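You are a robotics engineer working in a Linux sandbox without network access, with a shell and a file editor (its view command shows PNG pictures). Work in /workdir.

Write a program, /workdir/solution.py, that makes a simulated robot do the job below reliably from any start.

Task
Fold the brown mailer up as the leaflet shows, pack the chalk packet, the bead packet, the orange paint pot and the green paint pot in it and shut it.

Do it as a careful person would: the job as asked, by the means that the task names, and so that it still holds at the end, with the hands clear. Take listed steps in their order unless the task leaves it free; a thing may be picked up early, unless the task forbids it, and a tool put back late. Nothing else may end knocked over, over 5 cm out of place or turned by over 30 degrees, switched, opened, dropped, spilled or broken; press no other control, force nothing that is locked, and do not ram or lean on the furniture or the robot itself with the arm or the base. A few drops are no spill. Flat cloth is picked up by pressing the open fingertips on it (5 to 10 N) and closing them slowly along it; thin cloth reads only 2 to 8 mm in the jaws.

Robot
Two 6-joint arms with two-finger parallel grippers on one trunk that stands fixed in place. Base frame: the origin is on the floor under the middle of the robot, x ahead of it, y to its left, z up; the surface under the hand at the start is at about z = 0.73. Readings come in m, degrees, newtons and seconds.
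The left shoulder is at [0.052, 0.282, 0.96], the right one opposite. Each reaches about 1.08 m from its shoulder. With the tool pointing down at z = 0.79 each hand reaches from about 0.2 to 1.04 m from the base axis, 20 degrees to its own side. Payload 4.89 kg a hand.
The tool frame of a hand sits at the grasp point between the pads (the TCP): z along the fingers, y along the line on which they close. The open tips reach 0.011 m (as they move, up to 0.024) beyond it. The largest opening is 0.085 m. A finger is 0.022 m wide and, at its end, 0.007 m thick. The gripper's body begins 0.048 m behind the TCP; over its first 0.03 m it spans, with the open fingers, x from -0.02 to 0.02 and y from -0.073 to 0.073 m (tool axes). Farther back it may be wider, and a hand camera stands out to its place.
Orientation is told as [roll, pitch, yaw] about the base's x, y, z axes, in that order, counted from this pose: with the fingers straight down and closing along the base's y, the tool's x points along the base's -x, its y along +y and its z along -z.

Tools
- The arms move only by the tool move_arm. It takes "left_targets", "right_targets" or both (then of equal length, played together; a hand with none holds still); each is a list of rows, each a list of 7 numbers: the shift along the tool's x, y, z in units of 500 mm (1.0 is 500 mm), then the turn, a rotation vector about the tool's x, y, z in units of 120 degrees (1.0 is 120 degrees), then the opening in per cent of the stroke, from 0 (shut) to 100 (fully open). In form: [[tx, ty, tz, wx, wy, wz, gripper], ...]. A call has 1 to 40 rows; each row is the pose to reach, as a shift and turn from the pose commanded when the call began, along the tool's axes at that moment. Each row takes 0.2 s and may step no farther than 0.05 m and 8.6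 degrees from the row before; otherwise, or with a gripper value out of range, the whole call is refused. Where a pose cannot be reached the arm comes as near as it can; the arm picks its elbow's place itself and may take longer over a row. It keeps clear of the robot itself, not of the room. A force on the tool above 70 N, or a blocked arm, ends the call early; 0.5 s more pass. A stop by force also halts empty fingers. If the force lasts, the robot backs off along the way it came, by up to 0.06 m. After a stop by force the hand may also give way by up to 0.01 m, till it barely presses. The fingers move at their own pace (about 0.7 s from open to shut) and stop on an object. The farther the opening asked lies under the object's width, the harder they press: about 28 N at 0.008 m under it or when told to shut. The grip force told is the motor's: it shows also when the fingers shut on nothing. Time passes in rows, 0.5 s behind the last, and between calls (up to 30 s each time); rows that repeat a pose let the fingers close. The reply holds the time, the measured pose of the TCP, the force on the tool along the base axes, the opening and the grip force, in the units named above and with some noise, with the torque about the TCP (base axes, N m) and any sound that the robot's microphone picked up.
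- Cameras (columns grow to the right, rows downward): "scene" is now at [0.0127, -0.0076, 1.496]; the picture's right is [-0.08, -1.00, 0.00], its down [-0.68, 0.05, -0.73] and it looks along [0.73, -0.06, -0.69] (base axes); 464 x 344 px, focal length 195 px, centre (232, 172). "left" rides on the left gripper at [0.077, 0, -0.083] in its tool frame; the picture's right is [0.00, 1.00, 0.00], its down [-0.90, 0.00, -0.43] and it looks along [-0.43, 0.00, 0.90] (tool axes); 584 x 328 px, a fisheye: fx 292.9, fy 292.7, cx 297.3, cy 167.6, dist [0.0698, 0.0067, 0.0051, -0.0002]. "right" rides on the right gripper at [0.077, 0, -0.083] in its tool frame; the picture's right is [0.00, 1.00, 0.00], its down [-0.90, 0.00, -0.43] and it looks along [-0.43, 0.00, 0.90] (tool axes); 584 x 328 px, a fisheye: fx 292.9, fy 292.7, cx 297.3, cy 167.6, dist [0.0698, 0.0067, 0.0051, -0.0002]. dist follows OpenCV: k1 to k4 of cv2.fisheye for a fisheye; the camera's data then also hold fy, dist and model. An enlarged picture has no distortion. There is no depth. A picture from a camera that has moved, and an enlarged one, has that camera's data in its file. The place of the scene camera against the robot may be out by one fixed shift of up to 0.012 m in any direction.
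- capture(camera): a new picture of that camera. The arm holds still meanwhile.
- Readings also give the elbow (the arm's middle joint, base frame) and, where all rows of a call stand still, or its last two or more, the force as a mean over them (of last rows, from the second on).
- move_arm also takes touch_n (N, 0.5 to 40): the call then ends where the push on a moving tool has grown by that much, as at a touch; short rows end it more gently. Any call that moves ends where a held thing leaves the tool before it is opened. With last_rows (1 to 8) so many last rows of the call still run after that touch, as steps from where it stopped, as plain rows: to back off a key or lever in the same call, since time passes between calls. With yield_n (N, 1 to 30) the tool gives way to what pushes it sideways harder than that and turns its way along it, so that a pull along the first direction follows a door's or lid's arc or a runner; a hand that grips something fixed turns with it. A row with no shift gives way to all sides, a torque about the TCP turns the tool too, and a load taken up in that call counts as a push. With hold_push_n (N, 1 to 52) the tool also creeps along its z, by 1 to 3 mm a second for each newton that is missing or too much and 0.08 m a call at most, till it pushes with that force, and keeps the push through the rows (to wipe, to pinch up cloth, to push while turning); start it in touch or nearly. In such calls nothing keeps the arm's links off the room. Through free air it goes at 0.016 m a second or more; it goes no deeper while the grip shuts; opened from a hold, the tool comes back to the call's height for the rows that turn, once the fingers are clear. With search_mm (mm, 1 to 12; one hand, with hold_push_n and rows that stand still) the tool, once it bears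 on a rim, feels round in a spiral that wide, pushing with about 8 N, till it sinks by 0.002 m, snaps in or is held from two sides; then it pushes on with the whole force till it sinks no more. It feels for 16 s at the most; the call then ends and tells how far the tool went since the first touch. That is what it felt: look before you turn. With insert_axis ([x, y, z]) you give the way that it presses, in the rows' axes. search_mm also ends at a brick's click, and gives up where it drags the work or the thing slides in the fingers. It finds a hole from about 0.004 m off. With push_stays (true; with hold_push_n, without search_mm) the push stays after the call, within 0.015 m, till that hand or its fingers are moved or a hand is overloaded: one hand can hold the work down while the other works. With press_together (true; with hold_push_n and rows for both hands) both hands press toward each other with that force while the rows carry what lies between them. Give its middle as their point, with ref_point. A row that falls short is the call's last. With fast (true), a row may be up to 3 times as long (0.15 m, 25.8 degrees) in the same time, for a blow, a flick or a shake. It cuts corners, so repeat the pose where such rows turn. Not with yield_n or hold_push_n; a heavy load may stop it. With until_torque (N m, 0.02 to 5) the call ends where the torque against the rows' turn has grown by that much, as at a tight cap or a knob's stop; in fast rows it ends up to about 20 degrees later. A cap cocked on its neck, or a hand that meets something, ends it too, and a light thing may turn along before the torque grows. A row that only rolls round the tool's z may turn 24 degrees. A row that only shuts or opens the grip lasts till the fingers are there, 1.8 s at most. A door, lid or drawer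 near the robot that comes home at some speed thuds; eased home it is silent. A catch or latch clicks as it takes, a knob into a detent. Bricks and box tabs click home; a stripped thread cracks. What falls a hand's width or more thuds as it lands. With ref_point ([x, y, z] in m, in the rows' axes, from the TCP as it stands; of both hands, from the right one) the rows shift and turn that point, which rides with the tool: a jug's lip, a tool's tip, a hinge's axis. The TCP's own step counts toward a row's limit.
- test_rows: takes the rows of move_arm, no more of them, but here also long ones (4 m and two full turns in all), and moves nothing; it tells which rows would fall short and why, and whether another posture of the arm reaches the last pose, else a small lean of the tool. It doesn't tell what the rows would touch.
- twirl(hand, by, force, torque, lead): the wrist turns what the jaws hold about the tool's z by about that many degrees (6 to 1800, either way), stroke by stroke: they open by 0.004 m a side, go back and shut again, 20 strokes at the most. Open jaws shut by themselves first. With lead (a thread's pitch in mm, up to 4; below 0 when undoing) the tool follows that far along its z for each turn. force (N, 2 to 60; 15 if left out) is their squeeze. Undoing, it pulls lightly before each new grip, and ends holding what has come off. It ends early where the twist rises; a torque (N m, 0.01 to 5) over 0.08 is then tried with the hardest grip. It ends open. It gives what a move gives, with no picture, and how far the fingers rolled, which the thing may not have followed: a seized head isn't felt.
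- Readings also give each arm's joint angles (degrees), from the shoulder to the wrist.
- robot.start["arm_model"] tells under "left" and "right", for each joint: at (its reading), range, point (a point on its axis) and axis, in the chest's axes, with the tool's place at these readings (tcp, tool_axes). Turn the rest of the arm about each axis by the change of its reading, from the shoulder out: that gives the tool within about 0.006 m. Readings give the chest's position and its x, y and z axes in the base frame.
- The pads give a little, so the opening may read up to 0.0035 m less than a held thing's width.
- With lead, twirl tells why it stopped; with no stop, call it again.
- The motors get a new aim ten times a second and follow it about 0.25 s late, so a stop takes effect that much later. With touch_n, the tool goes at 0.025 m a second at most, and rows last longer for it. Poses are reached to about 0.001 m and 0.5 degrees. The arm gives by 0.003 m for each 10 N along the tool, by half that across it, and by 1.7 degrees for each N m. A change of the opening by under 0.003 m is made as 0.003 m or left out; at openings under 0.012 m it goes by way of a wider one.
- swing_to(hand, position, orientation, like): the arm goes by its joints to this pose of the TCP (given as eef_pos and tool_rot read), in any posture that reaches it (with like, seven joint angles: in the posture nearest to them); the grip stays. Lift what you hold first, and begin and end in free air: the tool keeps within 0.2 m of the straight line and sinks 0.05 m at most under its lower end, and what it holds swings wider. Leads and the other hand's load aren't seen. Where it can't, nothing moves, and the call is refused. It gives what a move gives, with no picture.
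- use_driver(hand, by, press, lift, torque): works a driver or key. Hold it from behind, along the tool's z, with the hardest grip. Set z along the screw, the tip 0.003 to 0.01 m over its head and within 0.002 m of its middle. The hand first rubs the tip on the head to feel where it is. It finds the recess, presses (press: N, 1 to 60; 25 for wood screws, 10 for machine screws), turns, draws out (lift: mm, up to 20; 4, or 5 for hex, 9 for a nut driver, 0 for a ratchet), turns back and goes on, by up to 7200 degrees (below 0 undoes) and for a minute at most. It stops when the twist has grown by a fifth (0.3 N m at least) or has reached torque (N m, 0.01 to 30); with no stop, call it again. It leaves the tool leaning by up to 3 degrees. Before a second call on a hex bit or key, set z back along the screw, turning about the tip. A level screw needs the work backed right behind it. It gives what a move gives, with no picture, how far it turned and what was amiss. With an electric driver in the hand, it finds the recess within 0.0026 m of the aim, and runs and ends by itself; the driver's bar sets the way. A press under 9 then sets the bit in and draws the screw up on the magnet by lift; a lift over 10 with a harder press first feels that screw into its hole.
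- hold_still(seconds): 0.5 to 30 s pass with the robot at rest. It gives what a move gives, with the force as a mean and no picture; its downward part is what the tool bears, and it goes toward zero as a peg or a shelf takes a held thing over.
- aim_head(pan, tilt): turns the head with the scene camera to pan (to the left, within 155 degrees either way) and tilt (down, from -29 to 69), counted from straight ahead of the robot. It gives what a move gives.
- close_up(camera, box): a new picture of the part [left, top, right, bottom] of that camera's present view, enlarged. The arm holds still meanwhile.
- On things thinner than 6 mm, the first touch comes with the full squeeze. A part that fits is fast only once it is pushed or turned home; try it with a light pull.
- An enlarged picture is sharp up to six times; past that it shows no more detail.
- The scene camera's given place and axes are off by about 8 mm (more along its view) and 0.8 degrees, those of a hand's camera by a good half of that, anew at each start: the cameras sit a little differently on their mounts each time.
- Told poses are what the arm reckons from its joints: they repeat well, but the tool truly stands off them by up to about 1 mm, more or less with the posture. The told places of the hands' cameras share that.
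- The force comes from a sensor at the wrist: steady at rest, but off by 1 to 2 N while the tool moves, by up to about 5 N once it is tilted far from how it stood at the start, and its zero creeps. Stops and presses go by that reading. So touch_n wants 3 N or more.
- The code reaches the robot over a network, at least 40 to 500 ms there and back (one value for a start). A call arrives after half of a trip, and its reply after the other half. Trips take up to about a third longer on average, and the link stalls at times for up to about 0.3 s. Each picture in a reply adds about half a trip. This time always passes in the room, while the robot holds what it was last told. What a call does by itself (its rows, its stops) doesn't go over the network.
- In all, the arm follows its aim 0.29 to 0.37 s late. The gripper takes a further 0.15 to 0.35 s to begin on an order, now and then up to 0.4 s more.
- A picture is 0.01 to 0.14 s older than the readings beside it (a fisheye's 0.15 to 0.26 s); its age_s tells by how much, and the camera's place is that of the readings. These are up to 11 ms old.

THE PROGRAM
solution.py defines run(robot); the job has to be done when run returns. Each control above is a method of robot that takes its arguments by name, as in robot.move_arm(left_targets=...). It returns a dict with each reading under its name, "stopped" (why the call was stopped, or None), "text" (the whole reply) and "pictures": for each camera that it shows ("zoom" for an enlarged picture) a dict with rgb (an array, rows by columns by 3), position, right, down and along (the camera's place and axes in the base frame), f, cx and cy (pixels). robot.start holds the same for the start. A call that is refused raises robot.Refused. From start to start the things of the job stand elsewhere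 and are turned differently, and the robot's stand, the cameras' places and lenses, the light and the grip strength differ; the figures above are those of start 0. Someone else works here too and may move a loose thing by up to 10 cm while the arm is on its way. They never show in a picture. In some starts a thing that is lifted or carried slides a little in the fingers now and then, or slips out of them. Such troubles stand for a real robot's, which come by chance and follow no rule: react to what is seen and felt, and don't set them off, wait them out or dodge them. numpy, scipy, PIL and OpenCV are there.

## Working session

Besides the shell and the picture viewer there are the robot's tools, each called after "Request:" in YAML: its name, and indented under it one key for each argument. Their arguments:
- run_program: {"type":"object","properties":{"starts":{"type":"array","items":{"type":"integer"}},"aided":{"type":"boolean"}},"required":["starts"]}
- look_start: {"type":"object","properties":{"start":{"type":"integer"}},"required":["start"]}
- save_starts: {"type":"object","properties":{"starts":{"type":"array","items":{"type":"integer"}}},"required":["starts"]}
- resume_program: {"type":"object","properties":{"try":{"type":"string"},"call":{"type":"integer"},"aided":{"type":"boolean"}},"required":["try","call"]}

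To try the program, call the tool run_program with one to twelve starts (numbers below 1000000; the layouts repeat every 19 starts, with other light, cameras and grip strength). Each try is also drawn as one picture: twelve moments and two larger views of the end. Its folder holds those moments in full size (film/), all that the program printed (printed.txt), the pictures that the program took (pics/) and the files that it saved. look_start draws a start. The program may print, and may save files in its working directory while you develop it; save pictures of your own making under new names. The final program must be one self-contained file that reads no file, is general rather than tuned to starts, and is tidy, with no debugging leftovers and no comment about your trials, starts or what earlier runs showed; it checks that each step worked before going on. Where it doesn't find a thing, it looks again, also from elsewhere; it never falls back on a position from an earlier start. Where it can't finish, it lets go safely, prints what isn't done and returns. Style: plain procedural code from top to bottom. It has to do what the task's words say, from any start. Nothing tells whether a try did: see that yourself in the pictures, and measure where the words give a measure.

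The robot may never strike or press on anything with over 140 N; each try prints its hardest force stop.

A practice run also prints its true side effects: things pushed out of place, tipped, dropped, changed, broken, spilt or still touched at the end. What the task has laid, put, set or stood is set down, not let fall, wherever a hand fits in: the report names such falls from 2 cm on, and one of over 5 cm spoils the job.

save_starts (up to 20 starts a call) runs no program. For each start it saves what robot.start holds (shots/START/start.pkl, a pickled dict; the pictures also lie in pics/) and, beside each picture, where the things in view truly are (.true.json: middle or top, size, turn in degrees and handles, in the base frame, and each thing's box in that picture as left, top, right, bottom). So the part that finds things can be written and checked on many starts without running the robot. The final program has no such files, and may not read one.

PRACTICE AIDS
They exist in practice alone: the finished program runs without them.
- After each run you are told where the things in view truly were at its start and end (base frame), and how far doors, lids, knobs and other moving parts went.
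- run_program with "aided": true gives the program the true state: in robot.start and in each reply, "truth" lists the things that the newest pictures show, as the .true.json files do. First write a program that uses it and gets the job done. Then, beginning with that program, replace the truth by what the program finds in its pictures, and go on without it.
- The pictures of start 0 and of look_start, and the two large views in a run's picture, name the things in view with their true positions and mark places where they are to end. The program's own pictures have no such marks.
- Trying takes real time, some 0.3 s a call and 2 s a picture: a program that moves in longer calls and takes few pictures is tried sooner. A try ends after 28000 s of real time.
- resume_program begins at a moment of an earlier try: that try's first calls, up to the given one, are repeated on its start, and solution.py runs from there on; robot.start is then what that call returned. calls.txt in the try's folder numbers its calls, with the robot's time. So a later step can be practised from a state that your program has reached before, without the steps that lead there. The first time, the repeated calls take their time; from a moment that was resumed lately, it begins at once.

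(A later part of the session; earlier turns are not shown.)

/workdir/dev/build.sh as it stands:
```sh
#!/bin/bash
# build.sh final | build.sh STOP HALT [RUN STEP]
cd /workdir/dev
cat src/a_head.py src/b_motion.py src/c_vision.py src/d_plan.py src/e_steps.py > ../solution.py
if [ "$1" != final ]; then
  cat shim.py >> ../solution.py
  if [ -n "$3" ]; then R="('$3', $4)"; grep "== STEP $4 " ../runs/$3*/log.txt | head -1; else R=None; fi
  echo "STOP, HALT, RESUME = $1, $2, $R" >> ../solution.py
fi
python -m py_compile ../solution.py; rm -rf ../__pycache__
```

```bash
cd /workdir/dev; cat src/e_steps.py; cat shim.py
```

```text
# ---------------------------------------------------------------- folding

def fold_front():
    """The card springs back, so the wall is folded far past upright."""
    make_room('walls')
    pin('left', (25, 35), attitude(0, 40, 0), 24)
    start = on_wall(FRONT, 38, 22)
    approach(right=[overhead(start, 200), backed(start, 90), start])
    move(70, right=[on_wall(FRONT, angle) for angle in np.linspace(38, 125, 9)])
    move(20, hold=4, right=[on_wall(FRONT, angle) for angle in np.linspace(135, 174, 5)])
    check(force('right')[2] > 3, 'the front wall was not under the finger')
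    back_off = [on_wall(FRONT, angle) for angle in np.linspace(174, 70, 10)]
    move(90, right=back_off + [backed(on_wall(FRONT, 70, 10), 100)])
    S['box'].update({'front': 90, 'left front ear': -35, 'right front ear': -35})
    S['loose'].update({'front': 3, 'left front ear': 8, 'right front ear': 8})
    unpin()


def raise_back():
    """Swing the back wall up by the tuck flap, far enough for a finger to get under it."""
    def holding(angle):
        c, s = cos_sin(angle)
        return tip((59 + 174.5 * c, 0, 38 + 174.5 * s), attitude(90))

    make_room('walls')
    scoop('left', (297.5, 0), 0, 60.5, 90, ((-10, 0), attitude(180, 15, 180)))
    move(100, hold=1, left=[holding(angle) for angle in range(10, 101, 5)])
    check(width('left') > 1.5, 'the tuck flap slipped out of the fingers')
    move(100, left=[holding(angle) for angle in range(95, 54, -10)])
    set_opening('left', 60, 0.6)
    move(150, left=shifted(S['pose']['left'], frame()[0] @ (20, 0, 60)))
    S['box'].update(back=40, lid=2, tuck=9)
    S['loose'].update(back=8, lid=8)


def fold_back():
    make_room('walls')
    pin('right', (-10, 0), attitude(180, 15, 180), 22)
    R = attitude(0, 50, 0)
    approach(left=[overhead(S['pose']['left'], 250), tip((290, 0, 240), attitude(90)),
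                   tip((290, 0, 120), attitude(45, 25, 0)), tip((250, 0, 42), R)])
    move(200, left=tip((120, 0, 38), R))
    move(70, left=[on_wall(BACK, angle) for angle in np.linspace(50, 125, 8)])
    move(20, hold=0.4, left=[on_wall(BACK, angle) for angle in (135, 149)])
    check(np.linalg.norm(force('left')) > 2, 'the back wall was not under the finger')
    S['pinned'] = None
    move(80, right=[shifted((*measured('right'), 0), vec(0, 0, 8)), tip((-25, 0, 70), attitude(180, 25, 180)),
                    tip((-45, 0, 82), attitude(180, 35, 180))])
    move(150, right=[tip((x, 0, z), attitude(180, 42, 180)) for x, z in ((-105, 85), (-105, 20), (-95, 10))])
    move(30, right=tip((-70, 0, 10), attitude(180, 42, 180)))
    move(20, hold=5, left=[shifted(on_wall(BACK, angle), frame()[0] @ (-7, 0, 0)) for angle in (152, 164, 176)])
    move(80, left=[on_wall(BACK, angle) for angle in np.linspace(174, 75, 10)] + [tip((200, 0, 50), R)])
    move(left=[tip((270, 0, 60), R), tip((300, 0, 230), attitude(45, 20, 0))], right=backed(S['pose']['right'], 100))
    park('left', 'right')
    S['box'].update({'back': 90, 'lid': -23, 'tuck': 4, 'left back ear': -30, 'right back ear': -30})
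    S['loose'].update({'back': 4, 'lid': 6, 'left back ear': 10, 'right back ear': 10})
    look()


def fold_ear(side, end):
    hand = HAND[side]
    pin(OTHER[hand], *floor_pin(-side), 16)
    start = on_ear(side, end, 0, 45)
    approach(**{hand: [overhead(S['pose'][hand], 160), overhead(backed(start, 110), 160), backed(start, 110), start]})
    move(60, hold=4, **{hand: [on_ear(side, end, angle) for angle in np.linspace(0, 150, 11)]})
    move(100, **{hand: [on_ear(side, end, angle) for angle in np.linspace(150, 75, 6)] +
                 [on_ear(side, end, 75, 15), backed(on_ear(side, end, 75, 15), 110)]})


def fold_ears():
    make_room('right')
    for name, (side, end) in EARS.items():
        if S['box'][name] < 60:
            fold_ear(side, end)
            S['box'][name], S['loose'][name] = 85, 6
    unpin()
    park('left', 'right')
    view = look()
    left_out = [name for name in EARS if sticks_out(view, name)]
    S['box'].update({name: -30 if name in left_out else max(S['box'][name], 70) for name in EARS})
    check(not left_out, 'still out: ' + ', '.join(left_out))


def raise_side(side):
    """Swing a side wall up by its inner flap, so that it stays half raised."""
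    def holding(angle):
        c, s = cos_sin(angle)
        return tip((0, side * (90.7 + 71 * c), height + 70 * s), attitude(180))

    hand = HAND[side]
    make_room(hand)
    if S['pinned'] and S['pinned'][0] == hand:
        unpin()
    scoop(hand, (0, side * 226), 90 * side, 64.5, 180, floor_pin(-side), newtons=11)
    press(hand, 20)
    height = tip_height(hand)
    move(60, hold=0.8, **{hand: [holding(angle) for angle in np.linspace(10, 88, 9)]})
    check(width(hand) > 1.5, 'the side wall slipped out of the fingers')
    move(80, **{hand: [holding(angle) for angle in (80, 70, 60, 55)]})
    set_opening(hand, 51, 0.6)
    move(150, **{hand: shifted(S['pose'][hand], frame()[0] @ (0, side * 20, 60))})
    S['box'].update({hand + ' outer': 40, hand + ' top': 9, hand + ' inner': 21})


def roll_side(side):
    """Go astride the half raised wall and turn its inner flap over and down into the mailer."""
    hand = HAND[side]
    pin(OTHER[hand], *floor_pin(-side), 24)
    approach(**{hand: [overhead(S['pose'][hand], 170), forking(side, 235, 150, 25, 51),
                       forking(side, 215, 75, 50, 55)]})
    way = [(185, 75, 50, 55), (150, 95, 50, 55), (115, 107, 50, 55), (85, 108, 50, 55), (58, 99, 50, 55),
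           (48, 72.5, 30, 52), (53, 48, 10, 41, -8, 6), (68, 32, 0, 25, -18, 13), (80, 23, 0, 15, -24, 18)]
    move(60, hold=0.4, **{hand: [forking(side, *step) for step in way]})
    move(40, hold=1.2, **{hand: clasping(side, 6)})
    S['box'].update({hand + ' outer': 90, hand + ' top': 80, hand + ' inner': 100,
                     hand + ' front ear': 90, hand + ' back ear': 90})
    for end in ('front', 'back'):
        S['loose'].pop(f'{hand} {end} ear', None)
    check(7.5 < width(hand) < 13, 'the side wall is not doubled over')


def latch_side(side):
    """One hand keeps the double wall together; the other presses on its top till both tabs click home."""
    hand, other = HAND[side], HAND[-side]
    if not 7.5 < width(hand) < 13:
        above = clasping(side, 44, 100)
        approach(**{hand: [overhead(S['pose'][hand], 250), overhead(above, 250), above]})
        move(100, **{hand: clasping(side, 44)})
        set_opening(hand, 6, 1.2)
    unpin()
    approach(150, **{other: [shifted(on_wall_top(side, 115), frame()[0] @ (0, -105 * side, 0)),
                             on_wall_top(side, 90), on_wall_top(side, 78)]})
    clicks = S['clicks']
    for newtons in (30, 34, 38, 42):
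        press(other, newtons)
        for opening in (9.4, 6, 9.4):
            if S['clicks'] < clicks + 2:
                move(hold=1.6, **{hand: clasping(side, opening)})
        if S['clicks'] >= clicks + 2:
            break
    move(60, **{other: [on_wall_top(side, 90), shifted(on_wall_top(side, 115), frame()[0] @ (0, -125 * side, 0))]})
    set_opening(hand, 30)
    move(**{hand: backed(S['pose'][hand], 100)})
    park(hand, other)
    check(S['clicks'] >= clicks + 2, 'the tabs of the side wall did not click home')
    look()


# ---------------------------------------------------------------- packing

def find_goods(name):
    """Look for one of the goods with the scene camera, and then from above with the right hand's."""
    spots = [vec(np.polyval(S['edge'], y) + 210, y, TABLE) for y in (-230, 30, 280)]
    park('right')
    for spot in spots:
        seen = locate_goods(take('scene', spot, 280), name)
        if seen and seen['miss'] < 0.035:
            return seen
    sightings = []
    for spot in [to_base((12, -60, 0)), *spots]:
        seen = locate_goods(view_from_above('right', spot, 290), name)
        if seen and seen['miss'] < 0.045:
            return seen
        sightings += [seen] if seen else []
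    check(sightings, f'the {name} is not to be seen')
    return min(sightings, key=lambda seen: seen['miss'])


def gripping(foot, yaw, size, opening):
    """The hand on a thing whose underside's middle is at foot and whose length points to yaw."""
    R = attitude(yaw + 180, 12, yaw + 180)
    return foot + (0, 0, size[2] / 2) - R[:, 2] * tip_length(size[0]), R, opening


def grips_for(seen):
    """The ways to take a thing, the best first."""
    size, inside = seen['size'], in_mailer(seen)
    outward = S['box']['yaw'] if inside else azimuth(seen['foot'] - S['shoulders']['right'])
    turns = [wrap(2 * (seen['yaw'] - outward)) / 2] if size[1] else [0] if inside else [0, -30, 30, -60, 60]
    return [gripping(seen['foot'], outward + turned, size, size[0] + spare)
            for spare in ((16, 8) if inside else (24, 16, 8)) for turned in turns]


def footprint(seen):
    return goods_corners(seen['size'], *seen['foot'][:2], seen['yaw'], 0)[0]


def room_round(points, others):
    """How far a convex set of points is from the nearest of the other goods, as seen from above."""
    directions = np.array([heading(angle) for angle in range(0, 360, 2)]).T
    return min((((points @ directions).min(0) - (footprint(other) @ directions).max(0)).max() for other in others),
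               default=np.inf)


def fits_between(grip, others):
    position, R, opening = grip
    end = np.array([(x, opening / 2 + y, tip_length(opening)) for x in (-11, 11) for y in (0, 14)])
    return all(room_round(position + end * (1, side, 1) @ R.T, others) > 2 for side in (1, -1))


def drag(start, end):
    """Bear on a thing's top with shut fingers and draw it along."""
    R = attitude(180, 12, 180)
    approach(right=[overhead(S['pose']['right'], 170), tip((*start, 150), R), tip((*start, 58), R)])
    if move(touch=3, right=tip((*start, 14), R)):
        if S['pinned']:
            press('left', 18)
        press('right', 5)
        move(30, hold=0.2, right=shifted(S['pose']['right'], to_base((*end, 0)) - to_base((*start, 0))))
    move(150, right=backed(S['pose']['right'], 110))


def draw_apart(seen, others):
    """Draw a thing away from the other goods, but not off what it lies on."""
    def merit(shift):
        return room_round(footprint(seen) + shift, others) - clearance(footprint(seen) + 1.6 * shift).max()

    shift = max((20 * heading(angle) for angle in range(0, 360, 30)), key=merit)
    drag(to_box(seen['foot'])[:2], to_box(seen['foot'] + shift)[:2])


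def holds_goods():
    return S['carried'] is not None and abs(width('right') - S['carried']['size'][0]) < 4


def aim_at(name, seen):
    """Look at the thing from just above it; gives where it is and a grip that has room for the fingers."""
    for _ in range(6):
        above = backed(grips_for(seen)[0], 100)
        approach(right=[overhead(S['pose']['right'], 140), overhead(above, 140), above])
        view = take('right')
        before, seen = seen, locate_goods(view, name)
        check(seen, f'the {name} is no longer where it was seen')
        if np.linalg.norm((seen['foot'] - before['foot'])[:2]) < 15:
            others = list(filter(None, [locate_goods(view, other) for other in GOODS if other != name]))
            grips = [grip for grip in grips_for(seen) if fits_between(grip, others)]
            if grips or in_mailer(seen):
                return seen, grips[0] if grips else grips_for(seen)[-1]
            draw_apart(seen, others)
    check(False, f'there is no room to take the {name}')


def pick(name, seen):
    seen, grip = aim_at(name, seen)
    move(150, right=[backed(grip, 80), backed(grip, 30)])
    if move(touch=6, right=grip):
        move(30, right=backed(S['pose']['right'], 2))
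    set_opening('right', seen['size'][0] - 8, 1.2)
    held = locate_goods(take('right'), name)
    astray = abs((held['foot'] - seen['foot'])[:2] @ grip[1][:2, 0]) > 7 if held else 'packet' in name
    check(not astray or in_mailer(seen) or S['attempt'] >= ATTEMPTS - 2, f'the {name} is not held by its middle')
    S['carried'] = {**seen, 'pose': S['pose']['right']}
    check(holds_goods(), f'the {name} is not in the fingers')


def put_in(name):
    """A pot is set down in its place. A packet is set down near the middle and slid to its side."""
    size, (x, y) = S['carried']['size'], GOODS[name]['place']
    side = np.sign(y)

    def carrying(x, y, height):
        return gripping(to_base((x, y, height)), S['box']['yaw'], size, size[0] - 8)

    height = 95 if in_mailer(S['carried']) else 55
    approach(150, right=[shifted(S['pose']['right'], (0, 0, height)), carrying(0, -230, height)])
    check(holds_goods(), f'the {name} slipped out of the fingers')
    glance()
    approach(150, right=[carrying(x - 8, -160, 95), carrying(x - 8, 18 * side, 95), carrying(x - 4, 18 * side, 35)])
    check(holds_goods(), f'the {name} slipped out of the fingers')
    move(touch=4, right=carrying(x, 18 * side, CARD - 2.5))
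    set_opening('right', size[0] + 4.5, 0.8)
    S['carried'] = None
    move(50, right=backed(S['pose']['right'], 35))
    if side:
        R = attitude(180, 12, 180)
        approach(70, right=[opened(S['pose']['right'], 0), tip((x - 4, -18 * side, 40), R)])
        if not move(touch=4, right=tip((x, -18 * side, 9), R)):
            move(40, hold=0.2, right=[tip((x, y - side * (size[0] / 2 + 10), 9), R), tip((x, 10 * side, 12), R)])
    move(150, right=backed(S['pose']['right'], 90))


def make_room_round(seen):
    """If the open fingers would meet a wall, bear on the thing's top and draw it clear. Tells whether it did."""
    x, y, _ = to_box(seen['foot'])
    if in_mailer(seen) and (abs(y) > 14 or x < -20):
        start, end = np.clip((x, y), (-28, -48), (40, 48)), (np.clip(x, -5, 34), 0)
        if y < 25:
            pin('left', (-10, 79), attitude(90, 40, 90), 18, WALL + 5)
    elif not in_mailer(seen) and abs(x) < 110 and abs(y) < 160:
        start, end = (x, np.sign(y) * max(abs(y), 123) if abs(y) > 92 else y), (x, np.sign(y) * 185)
    else:
        return False
    drag(start, end)
    unpin()
    park('left', 'right')
    look()
    return True


def pack(name):
    """A thing that has fallen into the mailer is taken out and set down properly, if that can be done."""
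    make_room('lid')
    seen = find_goods(name)
    if in_mailer(seen) and (S['attempt'] >= ATTEMPTS - 2 or S['attempt'] and seen['miss'] > 0.09):
        return
    if make_room_round(seen):
        seen = find_goods(name)
    pick(name, seen)
    put_in(name)
    seen = locate_goods(view_from_above('right', to_base((12, 0, 0)), 200, -30), name)
    check(seen and in_mailer(seen), f'the {name} is not in the mailer')
    off = np.abs(to_box(seen['foot'])[:2] - GOODS[name]['place'])
    check((off < (12, 25)).all(), f'the {name} does not lie in its place')


# ---------------------------------------------------------------- shutting

def crease_tuck():
    park('right')
    look()
    make_room('lid')
    approach(left=tip((124, 0, 275), attitude(90), 68))
    move(100, left=tip((124, 0, 205), attitude(90), 68))
    move(40, hold=1.2, left=[holding_tuck(-25, 25, 25), holding_tuck(-25, 25)])
    check(1.5 < width('left') < 6, 'the tuck flap is not in the fingers')
    move(60, 30, hold=3, left=[holding_tuck(-25 - (angle - 25) / 15, angle) for angle in np.linspace(25, 100, 10)])
    move(60, 30, left=[holding_tuck(-20 - (angle - 55) / 4.5, angle) for angle in np.linspace(100, 55, 5)])
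    set_opening('left', 34, 0.8)
    move(left=backed(S['pose']['left'], 80))
    S['box']['tuck'], S['loose']['tuck'] = 50, 6
    park('left')
    look()


def fold_wings():
    """Both hands fold the wings in and, holding them, lower the lid till they are within the side walls."""
    def both(*angles):
        return {hand: holding_wing(side, *angles) for side, hand in HAND.items()}

    lid = S['box']['lid'] + S['box']['back'] - 90
    ready = both(lid, 0, 42, -10 - lid)
    approach(**{hand: [tip((0, side * 170, 290), attitude(90 * side), 42), backed(ready[hand], 45)]
                for side, hand in HAND.items()})
    move(80, **ready)
    move(16, hold=1, **both(-10, 0))
    check(all(1.5 < width(hand) < 6 for hand in SIDE), 'the wings are not in the fingers')
    way = [(-10, wing) for wing in range(15, 91, 15)] + [(lid, 92) for lid in range(-8, 47, 9)]
    move(50, 28, hold=0.4, **{hand: [both(*angles)[hand] for angles in way] for hand in SIDE})
    check(all(width(hand) > 1.5 for hand in SIDE), 'a wing slipped out of the fingers')
    set_opening('left', 15, 0.8)
    free = backed(S['pose']['left'], 40)
    move(100, left=free)
    approach(200, left=[opened(shifted(free, frame()[0] @ (0, 70, 30)), 0), tip((30, 130, 170), attitude(180, 20, 90)),
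                        on_lid(46, 40), on_lid(46, 6)])
    move(30, left=on_lid(46))
    set_opening('right', 15, 1.2)
    free = backed(S['pose']['right'], 40)
    move(100, right=free)
    move(150, right=opened(shifted(free, frame()[0] @ (-50, -30, 20)), 0))
    S['box'].update({'lid': 46, 'left wing': 88, 'right wing': 88})


def tuck_in():
    """The right hand bends the tuck flap in behind the front wall while the left one lowers the lid.

    The left finger bears near the hinge, so that it keeps the mailer from sliding away.
    """
    if np.linalg.norm(S['pose']['left'][0] - on_lid(46)[0]) > 30:
        approach(left=[tip((30, 130, 250), attitude(180, 20, 90)), on_lid(30, 40), on_lid(30, 6)])
    move(40, left=[on_lid(46), on_lid(50)])
    approach(150, right=[tip((-130, -70, 175), attitude(225, 55, 180)), on_tuck(48, 50, 48, 45),
                         on_tuck(48, 50, 48, 10)])
    move(40, hold=0.4, right=[on_tuck(48, angle, 48) for angle in np.linspace(50, 135, 10)])
    for lid, tuck, radius in ((54, 134, 43), (61, 130, 37), (68, 124, 30), (74, 117, 22)):
        move(30, hold=0.4, left=on_lid(lid + 6), right=on_tuck(lid, tuck, radius))
        check(force('left')[2] < 18, 'the tuck flap has caught on the front wall')
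    move(80, right=on_tuck(74, 117, 22, 40))
    move(30, hold=0.4, left=on_lid(88))
    move(100, left=on_lid(88, 80))
    park('left', 'right')
    S['box'].update(lid=85, tuck=90)
    look()


def shut_lid():
    """Press the lid home, let go of it, and feel whether it has stayed down."""
    approach(left=[tip((-10, 130, 200), attitude(180, 20, 90)), on_lid(90, 35, 85)])
    move(touch=10, left=on_lid(90, -11, 85))
    press('left', 14)
    approach(30, left=on_lid(90, 15, 85))
    touched = move(touch=3, left=on_lid(90, -11, 85))
    height = tip_height('left')
    move(100, left=on_lid(90, 80, 85))
    park('left')
    check(touched and abs(height - LID_HINGE[2]) < 4, 'the lid does not stay shut')
    S['box']['lid'] = 90
    look()


# ---------------------------------------------------------------- the job

def let_go():
    """Put down what is held, open the fingers and take both hands away."""
    for hand in SIDE:
        adopt_measured(hand)
    if holds_goods():
        origin = S['carried']['pose']
        move(150, right=[overhead(S['pose']['right'], 130), overhead(origin, 130), backed(origin, 25)])
        move(touch=4, right=backed(origin, -2))
    S['carried'] = S['pinned'] = None
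    low = [hand for hand in SIDE if tip_height(hand) < 250]
    for hand in low:
        if width(hand) > 1.5:
            set_opening(hand, min(width(hand) + 25, 85))
    move(100, **{hand: backed(S['pose'][hand], 100 * (hand in low)) for hand in SIDE})
    park('left', 'right')


STEPS = [
    ('find the blank', survey),
    ('raise the front wall', make_room, 'walls'),
    ('fold the front wall', fold_front),
    ('raise the back wall', raise_back),
    ('fold the back wall', fold_back),
    ('fold the ears in', fold_ears),
    ('raise the right side wall', raise_side, RIGHT),
    ('turn the right side wall over', roll_side, RIGHT),
    ('latch the right side wall', latch_side, RIGHT),
    ('raise the left side wall', raise_side, LEFT),
    ('turn the left side wall over', roll_side, LEFT),
    ('latch the left side wall', latch_side, LEFT),
    ('pack the chalk packet', pack, 'chalk packet'),
    ('pack the bead packet', pack, 'bead packet'),
    ('pack the orange paint pot', pack, 'orange paint pot'),
    ('pack the green paint pot', pack, 'green paint pot'),
    ('crease the tuck flap', crease_tuck),
    ('fold the wings in', fold_wings),
    ('tuck the flap in', tuck_in),
    ('press the lid shut', shut_lid)]


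def begin(robot):
    S.update(robot=robot, reply=robot.start, clicks=0, pinned=None, carried=None, mounts={}, loose={},
             box=dict(x=750, y=150, yaw=0, front=0), zero={hand: vec(0, 0, 0) for hand in SIDE})
    S['pose'] = {hand: (*measured(hand), width(hand)) for hand in SIDE}
    S['shoulders'] = {hand: 1000 * (vec(*robot.start['arm_model'][hand]['point'][0]) + robot.start['chest position'])
                      for hand in SIDE}


def succeeds(name, step, *arguments):
    try:
        step(*arguments)
    except Failed as failure:
        print(f'{name}: {failure}')
        return False
    return True


def run(robot):
    begin(robot)
    for number, (name, step, *arguments) in enumerate(STEPS):
        for attempt in range(ATTEMPTS):
            S['attempt'] = attempt
            ready = attempt == 0 or step is survey or succeeds('look again', look)
            if ready and succeeds(name, step, *arguments):
                break
            succeeds('let go', let_go)
        else:
            print('Not done:', ', '.join(name for name, *_ in STEPS[number:]))
            return
    print('The mailer is folded, packed and shut.')


# ======== dev shim
import sys, pickle, glob, time
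np.set_printoptions(precision=1, suppress=True, linewidth=250)
D = dict(n=0, truth={}, shown={})
_log = open('log.txt', 'w')
def log(*a): print(*a, file=_log, flush=True)
AB={'front wall':'F','back wall':'B','lid':'Lid','tuck flap':'tk','left front ear':'lfe','right front ear':'rfe','left back ear':'lbe','right back ear':'rbe','left outer wall':'LO','left wall top':'LT','left inner wall':'LI','right outer wall':'RO','right wall top':'RT','right inner wall':'RI','left lid wing':'lw','right lid wing':'rw'}
MY={'front':'F','back':'B','lid':'Lid','tuck':'tk','left front ear':'lfe','right front ear':'rfe','left back ear':'lbe','right back ear':'rbe','left outer':'LO','right outer':'RO','left wing':'lw','right wing':'rw','left inner':'LI','right inner':'RI'}
def _where():
    f = sys._getframe(2); names = []
    while f and f.f_code.co_name not in ('succeeds', '_step'):
        if f.f_code.co_name not in ('move', '_look', 'look'): names.append(f'{f.f_code.co_name}:{f.f_lineno}' if f.f_back.f_code.co_name == '_step' or not names else f.f_code.co_name)
        f = f.f_back
    return '<'.join(names[:3])
def _tm():
    m = D['truth'].get('brown mailer')
    if not m: return ''
    q = to_box(1000 * vec(*m['centre'])); return f"@{q[0]:.1f},{q[1]:.1f},{wrap(m['yaw'] + 90 - S['box']['yaw']):.1f}" + (f" t{m['tilt']}" if m['tilt'] else '')
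_call = call
def call(name, **a):
    r = _call(name, **a); D['n'] += 1
    t = r.get('truth') or []; t = t.get('things', t) if isinstance(t, dict) else t
    D['truth'].update({x['name']: x for x in t}); ch = []
    for x in t:
        k = AB.get(x['name'][13:])
        if k and 'now' in x and abs(x['now'] - D['shown'].get(k, 0)) > 1.5: D['shown'][k] = x['now']; ch.append(f"{k}={x['now']:.0f}")
        if x['name'] in GOODS:
            c = 1000 * vec(*x['centre'])
            if np.linalg.norm(c - D['shown'].get(x['name'], 0)) > 3: D['shown'][x['name']] = c; ch.append(f"{x['name'][:5]}={to_box(c).round()}t{x['tilt']}")
    if name == 'move_arm':
        o = f"{D['n']} {r['time']:.0f}s {_where()}"
        for h in SIDE:
            if h + '_targets' in a or (S['pinned'] or [0])[0] == h:
                p, R = measured(h); q = to_box(p + R[:, 2] * tip_length(width(h)))
                o += f" | {h[0].upper()}" + (f"({q[0]:.0f},{q[1]:.0f},{q[2]:.1f}) w{width(h):.1f}" if h + '_targets' in a else '') + " F(%.0f,%.0f,%.0f)" % tuple(force(h))
        m = _tm() if any(x['name'] == 'brown mailer' for x in t) else ''
        if m == D.get('m'): m = ''
        elif m: D['m'] = m
        odd = {k: v for k, v in r.items() if not k.startswith(('left_', 'right_', 'chest', 'head', 'truth', 'pictures', 'text', 'time', 'stopped')) and 'allow a turn' not in k and 'stops so far' not in k}
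        log(o, *ch, m, '!!' + r['stopped'] if r['stopped'] and 'as much' not in r['stopped'] else '', '!!' + str(odd) if odd else '')
    elif ch: log('  ', name, *ch)
    return r
def _seeing(f):
    def _look():
        a = S['box']; v = f(); b = S['box']; moved = np.hypot(b['x'] - a['x'], b['y'] - a['y']) + 2 * abs(b['yaw'] - a['yaw'])
        log(f"   LOOK {D['n']} moved {moved:.1f} share {D.get('share', 0):.2f} box {b['x']:.0f},{b['y']:.0f},{b['yaw']:.1f} err {_tm()}", *[f"{MY.get(k, k)}={b[k]:.0f}/{D['shown'].get(MY.get(k), 0):.0f}" for k in S['loose']])
        return v
    return _look
look, glance = _seeing(look), _seeing(glance)
_lm = locate_mailer
def locate_mailer(*a):
    b, D['share'] = _lm(*a)
    if list(a[1]) == ['lid', 'front']: log('   FINAL lid', b['lid'], D['share'])
    return b, D['share']
_bp = best_place
def best_place(stage):
    g, m = _bp(stage); b = S['box']; now = fitness(stage, [(b['x'], b['y'])], b['yaw'])[0]
    if now < 25: log(f'   PLAN {stage} now {now:.0f} best {m:.0f} at', g)
    return g, m
_lg = locate_goods
def locate_goods(view, name):
    p = _lg(view, name); t = D['truth'].get(name)
    log('   GOODS', name[:5], view['camera'], p and f"{to_box(p['foot'])} {p['yaw']:.0f} {p['size'][0]} {p['miss']:.3f}", 'err', p and t and np.r_[p['foot'][:2] - 1000 * vec(*t['centre'][:2]), wrap(2 * (p['yaw'] - t['yaw'] - 90)) / 2])
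    return p
def _wrap(i, name, step):
    def _step(*a):
        log(f"== STEP {i} {name} n={D['n']} t={S['reply']['time']:.0f}", _tm())
        if i == 1: log('   mounts', vec(*S['mounts'].values()), 'edge', S['edge'], S['box'])
        with open('state.pkl', 'ab') as f: pickle.dump((i, {k: v for k, v in S.items() if k not in ('robot', 'reply', 'whole')} | {'whole': S.get('whole') and {**S['whole'], 'rgb': 0, 'warm': 0, 'light': np.zeros(S['whole']['light'].shape, bool)}}, D), f)
        if i == STOP: raise SystemExit
        try: step(*a)
        except Failed as e:
            log('XX FAILED', name, e)
            if HALT: take('scene', to_base((40, 0, 30)), 260); raise SystemExit
            raise
    return _step
STEPS[:] = [(n, _wrap(i, n, s), *a) for i, (n, s, *a) in enumerate(STEPS)]
survey = STEPS[0][1]
_run = run
def run(robot):
    try:
        if not RESUME: return _run(robot)
        with open(glob.glob(f'/workdir/runs/{RESUME[0]}*/state.pkl')[0], 'rb') as f:
            while True:
                i, s, d = pickle.load(f)
                if i == RESUME[1]: break
        i -= 3 * (RESUME[0] < '055' and i > 8)
        S.update(s, robot=robot, reply=robot.start); D.update(d); del STEPS[:i]; globals()['begin'] = lambda r: 0
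        if FRESH:
            D['shown'] = {}; S['pose'] = {h: (*measured(h), width(h)) for h in SIDE}; look()
        _run(robot)
    except SystemExit: pass
    finally: log('END', *[f'{k}={v:.0f}' for k, v in D['shown'].items() if k not in GOODS])
DROP = {}
FRESH = False
_put = put_in
def put_in(name):
    if DROP.get(name):
        x, y, h = DROP[name].pop(0); size = S['carried']['size']
        c = lambda x, y, h: gripping(to_base((x, y, h)), S['box']['yaw'], size, size[0] - 8)
        approach(150, right=[shifted(S['pose']['right'], (0, 0, 52)), c(0, -230, 55), c(x, min(y, -160), h), c(x, y, h)])
        set_opening('right', size[0] + 8); set_opening('right', size[0] - 8)
        check(False, 'test drop')
    _put(name)
_wr = within_reach
def within_reach(hand, pose):
    p = _wr(hand, pose); d = np.linalg.norm(p[0] - pose[0])
    if d > 0: log(f'   CLAMP {hand} {d:.0f} z{pose[0][2] - TABLE:.0f}', _where())
    return p
_so = sticks_out
def sticks_out(view, ear):
    r = _so(view, ear)
    if r: log('   EAR OUT', ear)
    return r
CROWD = {}
_aim, _fits = aim_at, fits_between
def aim_at(name, seen):
    D['crowd'] = CROWD.get(name) and CROWD[name].pop(0)
    return _aim(name, seen)
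def fits_between(grip, others): return not D.get('crowd') and _fits(grip, others)
_da = draw_apart
def draw_apart(seen, others):
    D['crowd'] = 0; log('   DRAW room', room_round(footprint(seen), others)); _da(seen, others)
```

```bash
cd /workdir/dev; ./build.sh None False
```

```text
(no output)
```

Request:
run_program:
  starts: [84,85,81,94]
  aided: true

```text
start 84: the program ran to its end; ended at 902 s after 377 calls; force stops 1, the hardest at 70 N; side effects: none; picture: runs/067_start84/film.png
truly, at the start (base frame, m): brown mailer middle [0.844, 0.274, 0.731], turned 66.0 degrees; chalk packet middle [0.841, -0.173, 0.744], turned 171.0 degrees; brown mailer inside top [0.84, 0.276, 0.733], turned 66.0 degrees; bead packet middle [0.77, -0.161, 0.745], turned 171.0 degrees; orange paint pot middle [0.858, -0.067, 0.746], turned 171.0 degrees; green paint pot middle [0.787, -0.056, 0.746], turned 171.0 degrees; brown mailer lid middle [0.678, 0.347, 0.731], turned to -0.0 degrees (shut 90.0, open 0.0); brown mailer right lid wing middle [0.719, 0.442, 0.731], turned to 0.0 degrees (shut 90.0, open 0.0); brown mailer tuck flap middle [0.599, 0.381, 0.731], turned to -0.0 degrees (shut 90.0, open 0.0); brown mailer back wall middle [0.76, 0.311, 0.731], turned to -0.0 degrees (shut 90.0, open 0.0); brown mailer right back ear middle [0.807, 0.414, 0.731], turned to -0.0 degrees (shut 90.0, open 0.0); brown mailer left lid wing middle [0.636, 0.252, 0.731], turned to 0.0 degrees (shut 90.0, open 0.0); brown mailer left back ear middle [0.716, 0.206, 0.731], turned to 0.0 degrees (shut 90.0, open 0.0); brown mailer right outer wall middle [0.894, 0.387, 0.731], turned to -0.0 degrees (shut 90.0, open 0.0); brown mailer right wall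 top middle [0.908, 0.42, 0.731], turned to 0.0 degrees (shut 90.0, open 0.0); brown mailer left outer wall middle [0.795, 0.161, 0.731], turned to -0.0 degrees (shut 90.0, open 0.0)
truly, at the end (base frame, m): brown mailer middle [0.759, 0.15, 0.731], turned -88.0 degrees; chalk packet middle [0.765, 0.207, 0.743], turned 93.0 degrees; brown mailer inside top [0.763, 0.15, 0.733], turned -88.0 degrees; bead packet middle [0.773, 0.094, 0.744], turned 91.0 degrees; orange paint pot middle [0.794, 0.151, 0.745], turned 150.0 degrees; green paint pot middle [0.746, 0.15, 0.745], turned 146.0 degrees
truly, parts that move: brown mailer lid turns from 90 (shut) to 0 (open) degrees: -0 at the start, -52.8 to 91.4 on the way, 91.2 at the end; brown mailer right lid wing turns from 90 (shut) to 0 (open) degrees: 0 at the start, -0.1 to 92.1 on the way, 88.9 at the end; brown mailer tuck flap turns from 90 (shut) to 0 (open) degrees: -0 at the start, -12.7 to 134.7 on the way, 88.4 at the end; brown mailer back wall turns from 90 (shut) to 0 (open) degrees: -0 at the start, -0 to 156.4 on the way, 91.1 at the end; brown mailer right back ear turns from 90 (shut) to 0 (open) degrees: -0 at the start, -56.5 to 148.2 on the way, 89.5 at the end; brown mailer left lid wing turns from 90 (shut) to 0 (open) degrees: 0 at the start, -0.1 to 91.5 on the way, 88.9 at the end; brown mailer left back ear turns from 90 (shut) to 0 (open) degrees: 0 at the start, -56.5 to 148.5 on the way, 89.5 at the end; brown mailer right outer wall turns from 90 (shut) to 0 (open) degrees: -0 at the start, -0.1 to 90.4 on the way, 89.7 at the end
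pack the bead packet: the bead packet is no longer where it was seen
pack the bead packet: the bead packet is no longer where it was seen
The mailer is folded, packed and shut.

start 85: the program ran to its end; ended at 810 s after 334 calls; force stops 0; side effects: none; picture: runs/067_start85/film.png
truly, at the start (base frame, m): brown mailer middle [0.711, 0.11, 0.731], turned -57.0 degrees; chalk packet middle [0.706, -0.196, 0.744], turned -29.0 degrees; brown mailer inside top [0.714, 0.112, 0.733], turned -57.0 degrees; bead packet middle [0.769, -0.231, 0.745], turned -29.0 degrees; orange paint pot middle [0.654, -0.289, 0.746], turned -29.0 degrees; green paint pot middle [0.717, -0.324, 0.746], turned -29.0 degrees; brown mailer left outer wall middle [0.644, 0.214, 0.731], turned to -0.0 degrees (shut 90.0, open 0.0); brown mailer left wall top middle [0.624, 0.244, 0.731], turned to 0.0 degrees (shut 90.0, open 0.0); brown mailer left front ear middle [0.573, 0.157, 0.731], turned to -0.0 degrees (shut 90.0, open 0.0); brown mailer left inner wall middle [0.605, 0.274, 0.731], turned to 0.0 degrees (shut 90.0, open 0.0); brown mailer left back ear middle [0.725, 0.254, 0.731], turned to 0.0 degrees (shut 90.0, open 0.0); brown mailer front wall middle [0.634, 0.061, 0.731], turned to 0.0 degrees (shut 90.0, open 0.0); brown mailer back wall middle [0.788, 0.16, 0.731], turned to -0.0 degrees (shut 90.0, open 0.0); brown mailer left lid wing middle [0.808, 0.296, 0.731], turned to 0.0 degrees (shut 90.0, open 0.0); brown mailer right outer wall middle [0.777, 0.006, 0.731], turned to -0.0 degrees (shut 90.0, open 0.0); brown mailer right front ear middle [0.696, -0.034, 0.731], turned to -0.0 degrees (shut 90.0, open 0.0)
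truly, at the end (base frame, m): brown mailer middle [0.713, 0.181, 0.731], turned -89.0 degrees; chalk packet middle [0.717, 0.237, 0.743], turned -89.0 degrees; brown mailer inside top [0.717, 0.181, 0.733], turned -89.0 degrees; bead packet middle [0.722, 0.124, 0.744], turned -90.0 degrees; orange paint pot middle [0.745, 0.181, 0.745], turned -41.0 degrees; green paint pot middle [0.696, 0.18, 0.745], turned -37.0 degrees; brown mailer left wall top middle [0.711, 0.268, 0.797], turned to 79.6 degrees (shut 90.0, open 0.0); brown mailer left front ear middle [0.678, 0.267, 0.763], turned to 89.5 degrees (shut 90.0, open 0.0); goods tray middle [0.721, -0.244, 0.736], turned -29.0 degrees; brown mailer left outer wall middle [0.711, 0.271, 0.764], turned to 89.7 degrees (shut 90.0, open 0.0); brown mailer left inner wall middle [0.711, 0.264, 0.766], turned to 99.7 degrees (shut 90.0, open 0.0); brown mailer left lid wing middle [0.712, 0.26, 0.77], turned to 89.1 degrees (shut 90.0, open 0.0)
truly, parts that move: brown mailer left outer wall turns from 90 (shut) to 0 (open) degrees: -0 at the start, -0.1 to 90.5 on the way, 89.7 at the end; brown mailer left wall top turns from 90 (shut) to 0 (open) degrees: 0 at the start, -3.2 to 81.2 on the way, 79.6 at the end; brown mailer left front ear turns from 90 (shut) to 0 (open) degrees: -0 at the start, -77.7 to 149.6 on the way, 89.5 at the end; brown mailer left inner wall turns from 90 (shut) to 0 (open) degrees: 0 at the start, -0.1 to 126.8 on the way, 99.7 at the end; brown mailer left back ear turns from 90 (shut) to 0 (open) degrees: 0 at the start, -70 to 147.4 on the way, 89.5 at the end; brown mailer front wall turns from 90 (shut) to 0 (open) degrees: 0 at the start, 0 to 161.1 on the way, 89.3 at the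 end; brown mailer back wall turns from 90 (shut) to 0 (open) degrees: -0 at the start, -0 to 160.2 on the way, 90.9 at the end; brown mailer left lid wing turns from 90 (shut) to 0 (open) degrees: 0 at the start, 0 to 92.3 on the way, 89.1 at the end
The mailer is folded, packed and shut.

start 81: the program ran to its end; ended at 830 s after 345 calls; force stops 0; side effects: none; picture: runs/067_start81/film.png
truly, at the start (base frame, m): brown mailer middle [0.695, 0.1, 0.731], turned -115.0 degrees; chalk packet middle [0.819, -0.216, 0.744], turned -108.0 degrees; brown mailer inside top [0.698, 0.098, 0.733], turned -115.0 degrees; bead packet middle [0.797, -0.284, 0.745], turned -108.0 degrees; orange paint pot middle [0.718, -0.182, 0.746], turned -108.0 degrees; green paint pot middle [0.695, -0.251, 0.746], turned -108.0 degrees; brown mailer front wall middle [0.612, 0.139, 0.731], turned to 0.0 degrees (shut 90.0, open 0.0); brown mailer left front ear middle [0.662, 0.242, 0.731], turned to -0.0 degrees (shut 90.0, open 0.0); brown mailer left outer wall middle [0.748, 0.212, 0.731], turned to -0.0 degrees (shut 90.0, open 0.0); brown mailer right front ear middle [0.565, 0.036, 0.731], turned to -0.0 degrees (shut 90.0, open 0.0); brown mailer left wall top middle [0.763, 0.244, 0.731], turned to 0.0 degrees (shut 90.0, open 0.0); brown mailer right outer wall middle [0.642, -0.011, 0.731], turned to -0.0 degrees (shut 90.0, open 0.0); brown mailer back wall middle [0.778, 0.061, 0.731], turned to -0.0 degrees (shut 90.0, open 0.0); brown mailer left inner wall middle [0.778, 0.276, 0.731], turned to 0.0 degrees (shut 90.0, open 0.0); brown mailer left back ear middle [0.825, 0.164, 0.731], turned to 0.0 degrees (shut 90.0, open 0.0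); brown mailer right wall top middle [0.627, -0.044, 0.731], turned to 0.0 degrees (shut 90.0, open 0.0)
truly, at the end (base frame, m): brown mailer middle [0.703, 0.152, 0.731], turned -89.0 degrees; chalk packet middle [0.712, 0.209, 0.743], turned -89.0 degrees; brown mailer inside top [0.707, 0.152, 0.733], turned -89.0 degrees; bead packet middle [0.709, 0.096, 0.744], turned -89.0 degrees; orange paint pot middle [0.737, 0.153, 0.745], turned -128.0 degrees; green paint pot middle [0.689, 0.153, 0.745], turned -123.0 degrees; brown mailer left wall top middle [0.701, 0.24, 0.797], turned to 79.5 degrees (shut 90.0, open 0.0); brown mailer left front ear middle [0.668, 0.239, 0.763], turned to 89.5 degrees (shut 90.0, open 0.0)
truly, parts that move: brown mailer front wall turns from 90 (shut) to 0 (open) degrees: 0 at the start, 0 to 161.3 on the way, 89.3 at the end; brown mailer left front ear turns from 90 (shut) to 0 (open) degrees: -0 at the start, -78.6 to 144.6 on the way, 89.5 at the end; brown mailer left outer wall turns from 90 (shut) to 0 (open) degrees: -0 at the start, -0.1 to 90.5 on the way, 89.7 at the end; brown mailer right front ear turns from 90 (shut) to 0 (open) degrees: -0 at the start, -78.6 to 148.8 on the way, 89.5 at the end; brown mailer left wall top turns from 90 (shut) to 0 (open) degrees: 0 at the start, -3.2 to 81.3 on the way, 79.5 at the end; brown mailer right outer wall turns from 90 (shut) to 0 (open) degrees: -0 at the start, -0.1 to 90.4 on the way, 89.7 at the end; brown mailer back wall turns from 90 (shut) to 0 (open) degrees: -0 at the start, -0 to 158.9 on the way, 91.1 at the end; brown mailer left inner wall turns from 90 (shut) to 0 (open) degrees: 0 at the start, 0 to 126.5 on the way, 99.8 at the end
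The mailer is folded, packed and shut.

start 94: the program ran to its end; ended at 895 s after 354 calls; force stops 0; side effects: none; picture: runs/067_start94/film.png
truly, at the start (base frame, m): brown mailer middle [0.787, 0.187, 0.731], turned -69.0 degrees; chalk packet middle [0.886, -0.292, 0.744], turned 161.0 degrees; brown mailer inside top [0.791, 0.188, 0.733], turned -69.0 degrees; bead packet middle [0.818, -0.268, 0.745], turned 161.0 degrees; orange paint pot middle [0.921, -0.191, 0.746], turned 161.0 degrees; green paint pot middle [0.853, -0.167, 0.746], turned 161.0 degrees; brown mailer left front ear middle [0.663, 0.261, 0.731], turned to -0.0 degrees (shut 90.0, open 0.0); brown mailer left outer wall middle [0.743, 0.302, 0.731], turned to -0.0 degrees (shut 90.0, open 0.0); brown mailer left wall top middle [0.731, 0.336, 0.731], turned to 0.0 degrees (shut 90.0, open 0.0); brown mailer left inner wall middle [0.718, 0.369, 0.731], turned to 0.0 degrees (shut 90.0, open 0.0); brown mailer front wall middle [0.702, 0.154, 0.731], turned to 0.0 degrees (shut 90.0, open 0.0); brown mailer left back ear middle [0.831, 0.325, 0.731], turned to 0.0 degrees (shut 90.0, open 0.0); brown mailer back wall middle [0.873, 0.219, 0.731], turned to -0.0 degrees (shut 90.0, open 0.0); goods tray middle [0.863, -0.247, 0.736], turned 161.0 degrees; brown mailer right front ear middle [0.743, 0.048, 0.731], turned to -0.0 degrees (shut 90.0, open 0.0); brown mailer right outer wall middle [0.831, 0.071, 0.731], turned to -0.0 degrees (shut 90.0, open 0.0)
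truly, at the end (base frame, m): brown mailer middle [0.744, 0.141, 0.731], turned -90.0 degrees; chalk packet middle [0.75, 0.195, 0.743], turned 89.0 degrees; brown mailer inside top [0.748, 0.141, 0.733], turned -90.0 degrees; bead packet middle [0.748, 0.086, 0.744], turned 90.0 degrees; orange paint pot middle [0.776, 0.14, 0.745], turned 145.0 degrees; green paint pot middle [0.727, 0.141, 0.745], turned 136.0 degrees
truly, parts that move: brown mailer left front ear turns from 90 (shut) to 0 (open) degrees: -0 at the start, -77.5 to 150 on the way, 89.5 at the end; brown mailer left outer wall turns from 90 (shut) to 0 (open) degrees: -0 at the start, -0.1 to 90.5 on the way, 89.7 at the end; brown mailer left wall top turns from 90 (shut) to 0 (open) degrees: 0 at the start, -3.3 to 81.4 on the way, 80 at the end; brown mailer left inner wall turns from 90 (shut) to 0 (open) degrees: 0 at the start, -0.1 to 125.1 on the way, 99.3 at the end; brown mailer front wall turns from 90 (shut) to 0 (open) degrees: 0 at the start, 0 to 161 on the way, 89.3 at the end; brown mailer left back ear turns from 90 (shut) to 0 (open) degrees: 0 at the start, -61.2 to 146.8 on the way, 89.5 at the end; brown mailer back wall turns from 90 (shut) to 0 (open) degrees: -0 at the start, -0 to 157.8 on the way, 91 at the end; brown mailer right front ear turns from 90 (shut) to 0 (open) degrees: -0 at the start, -77.5 to 151.3 on the way, 89.5 at the end
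The mailer is folded, packed and shut.
```

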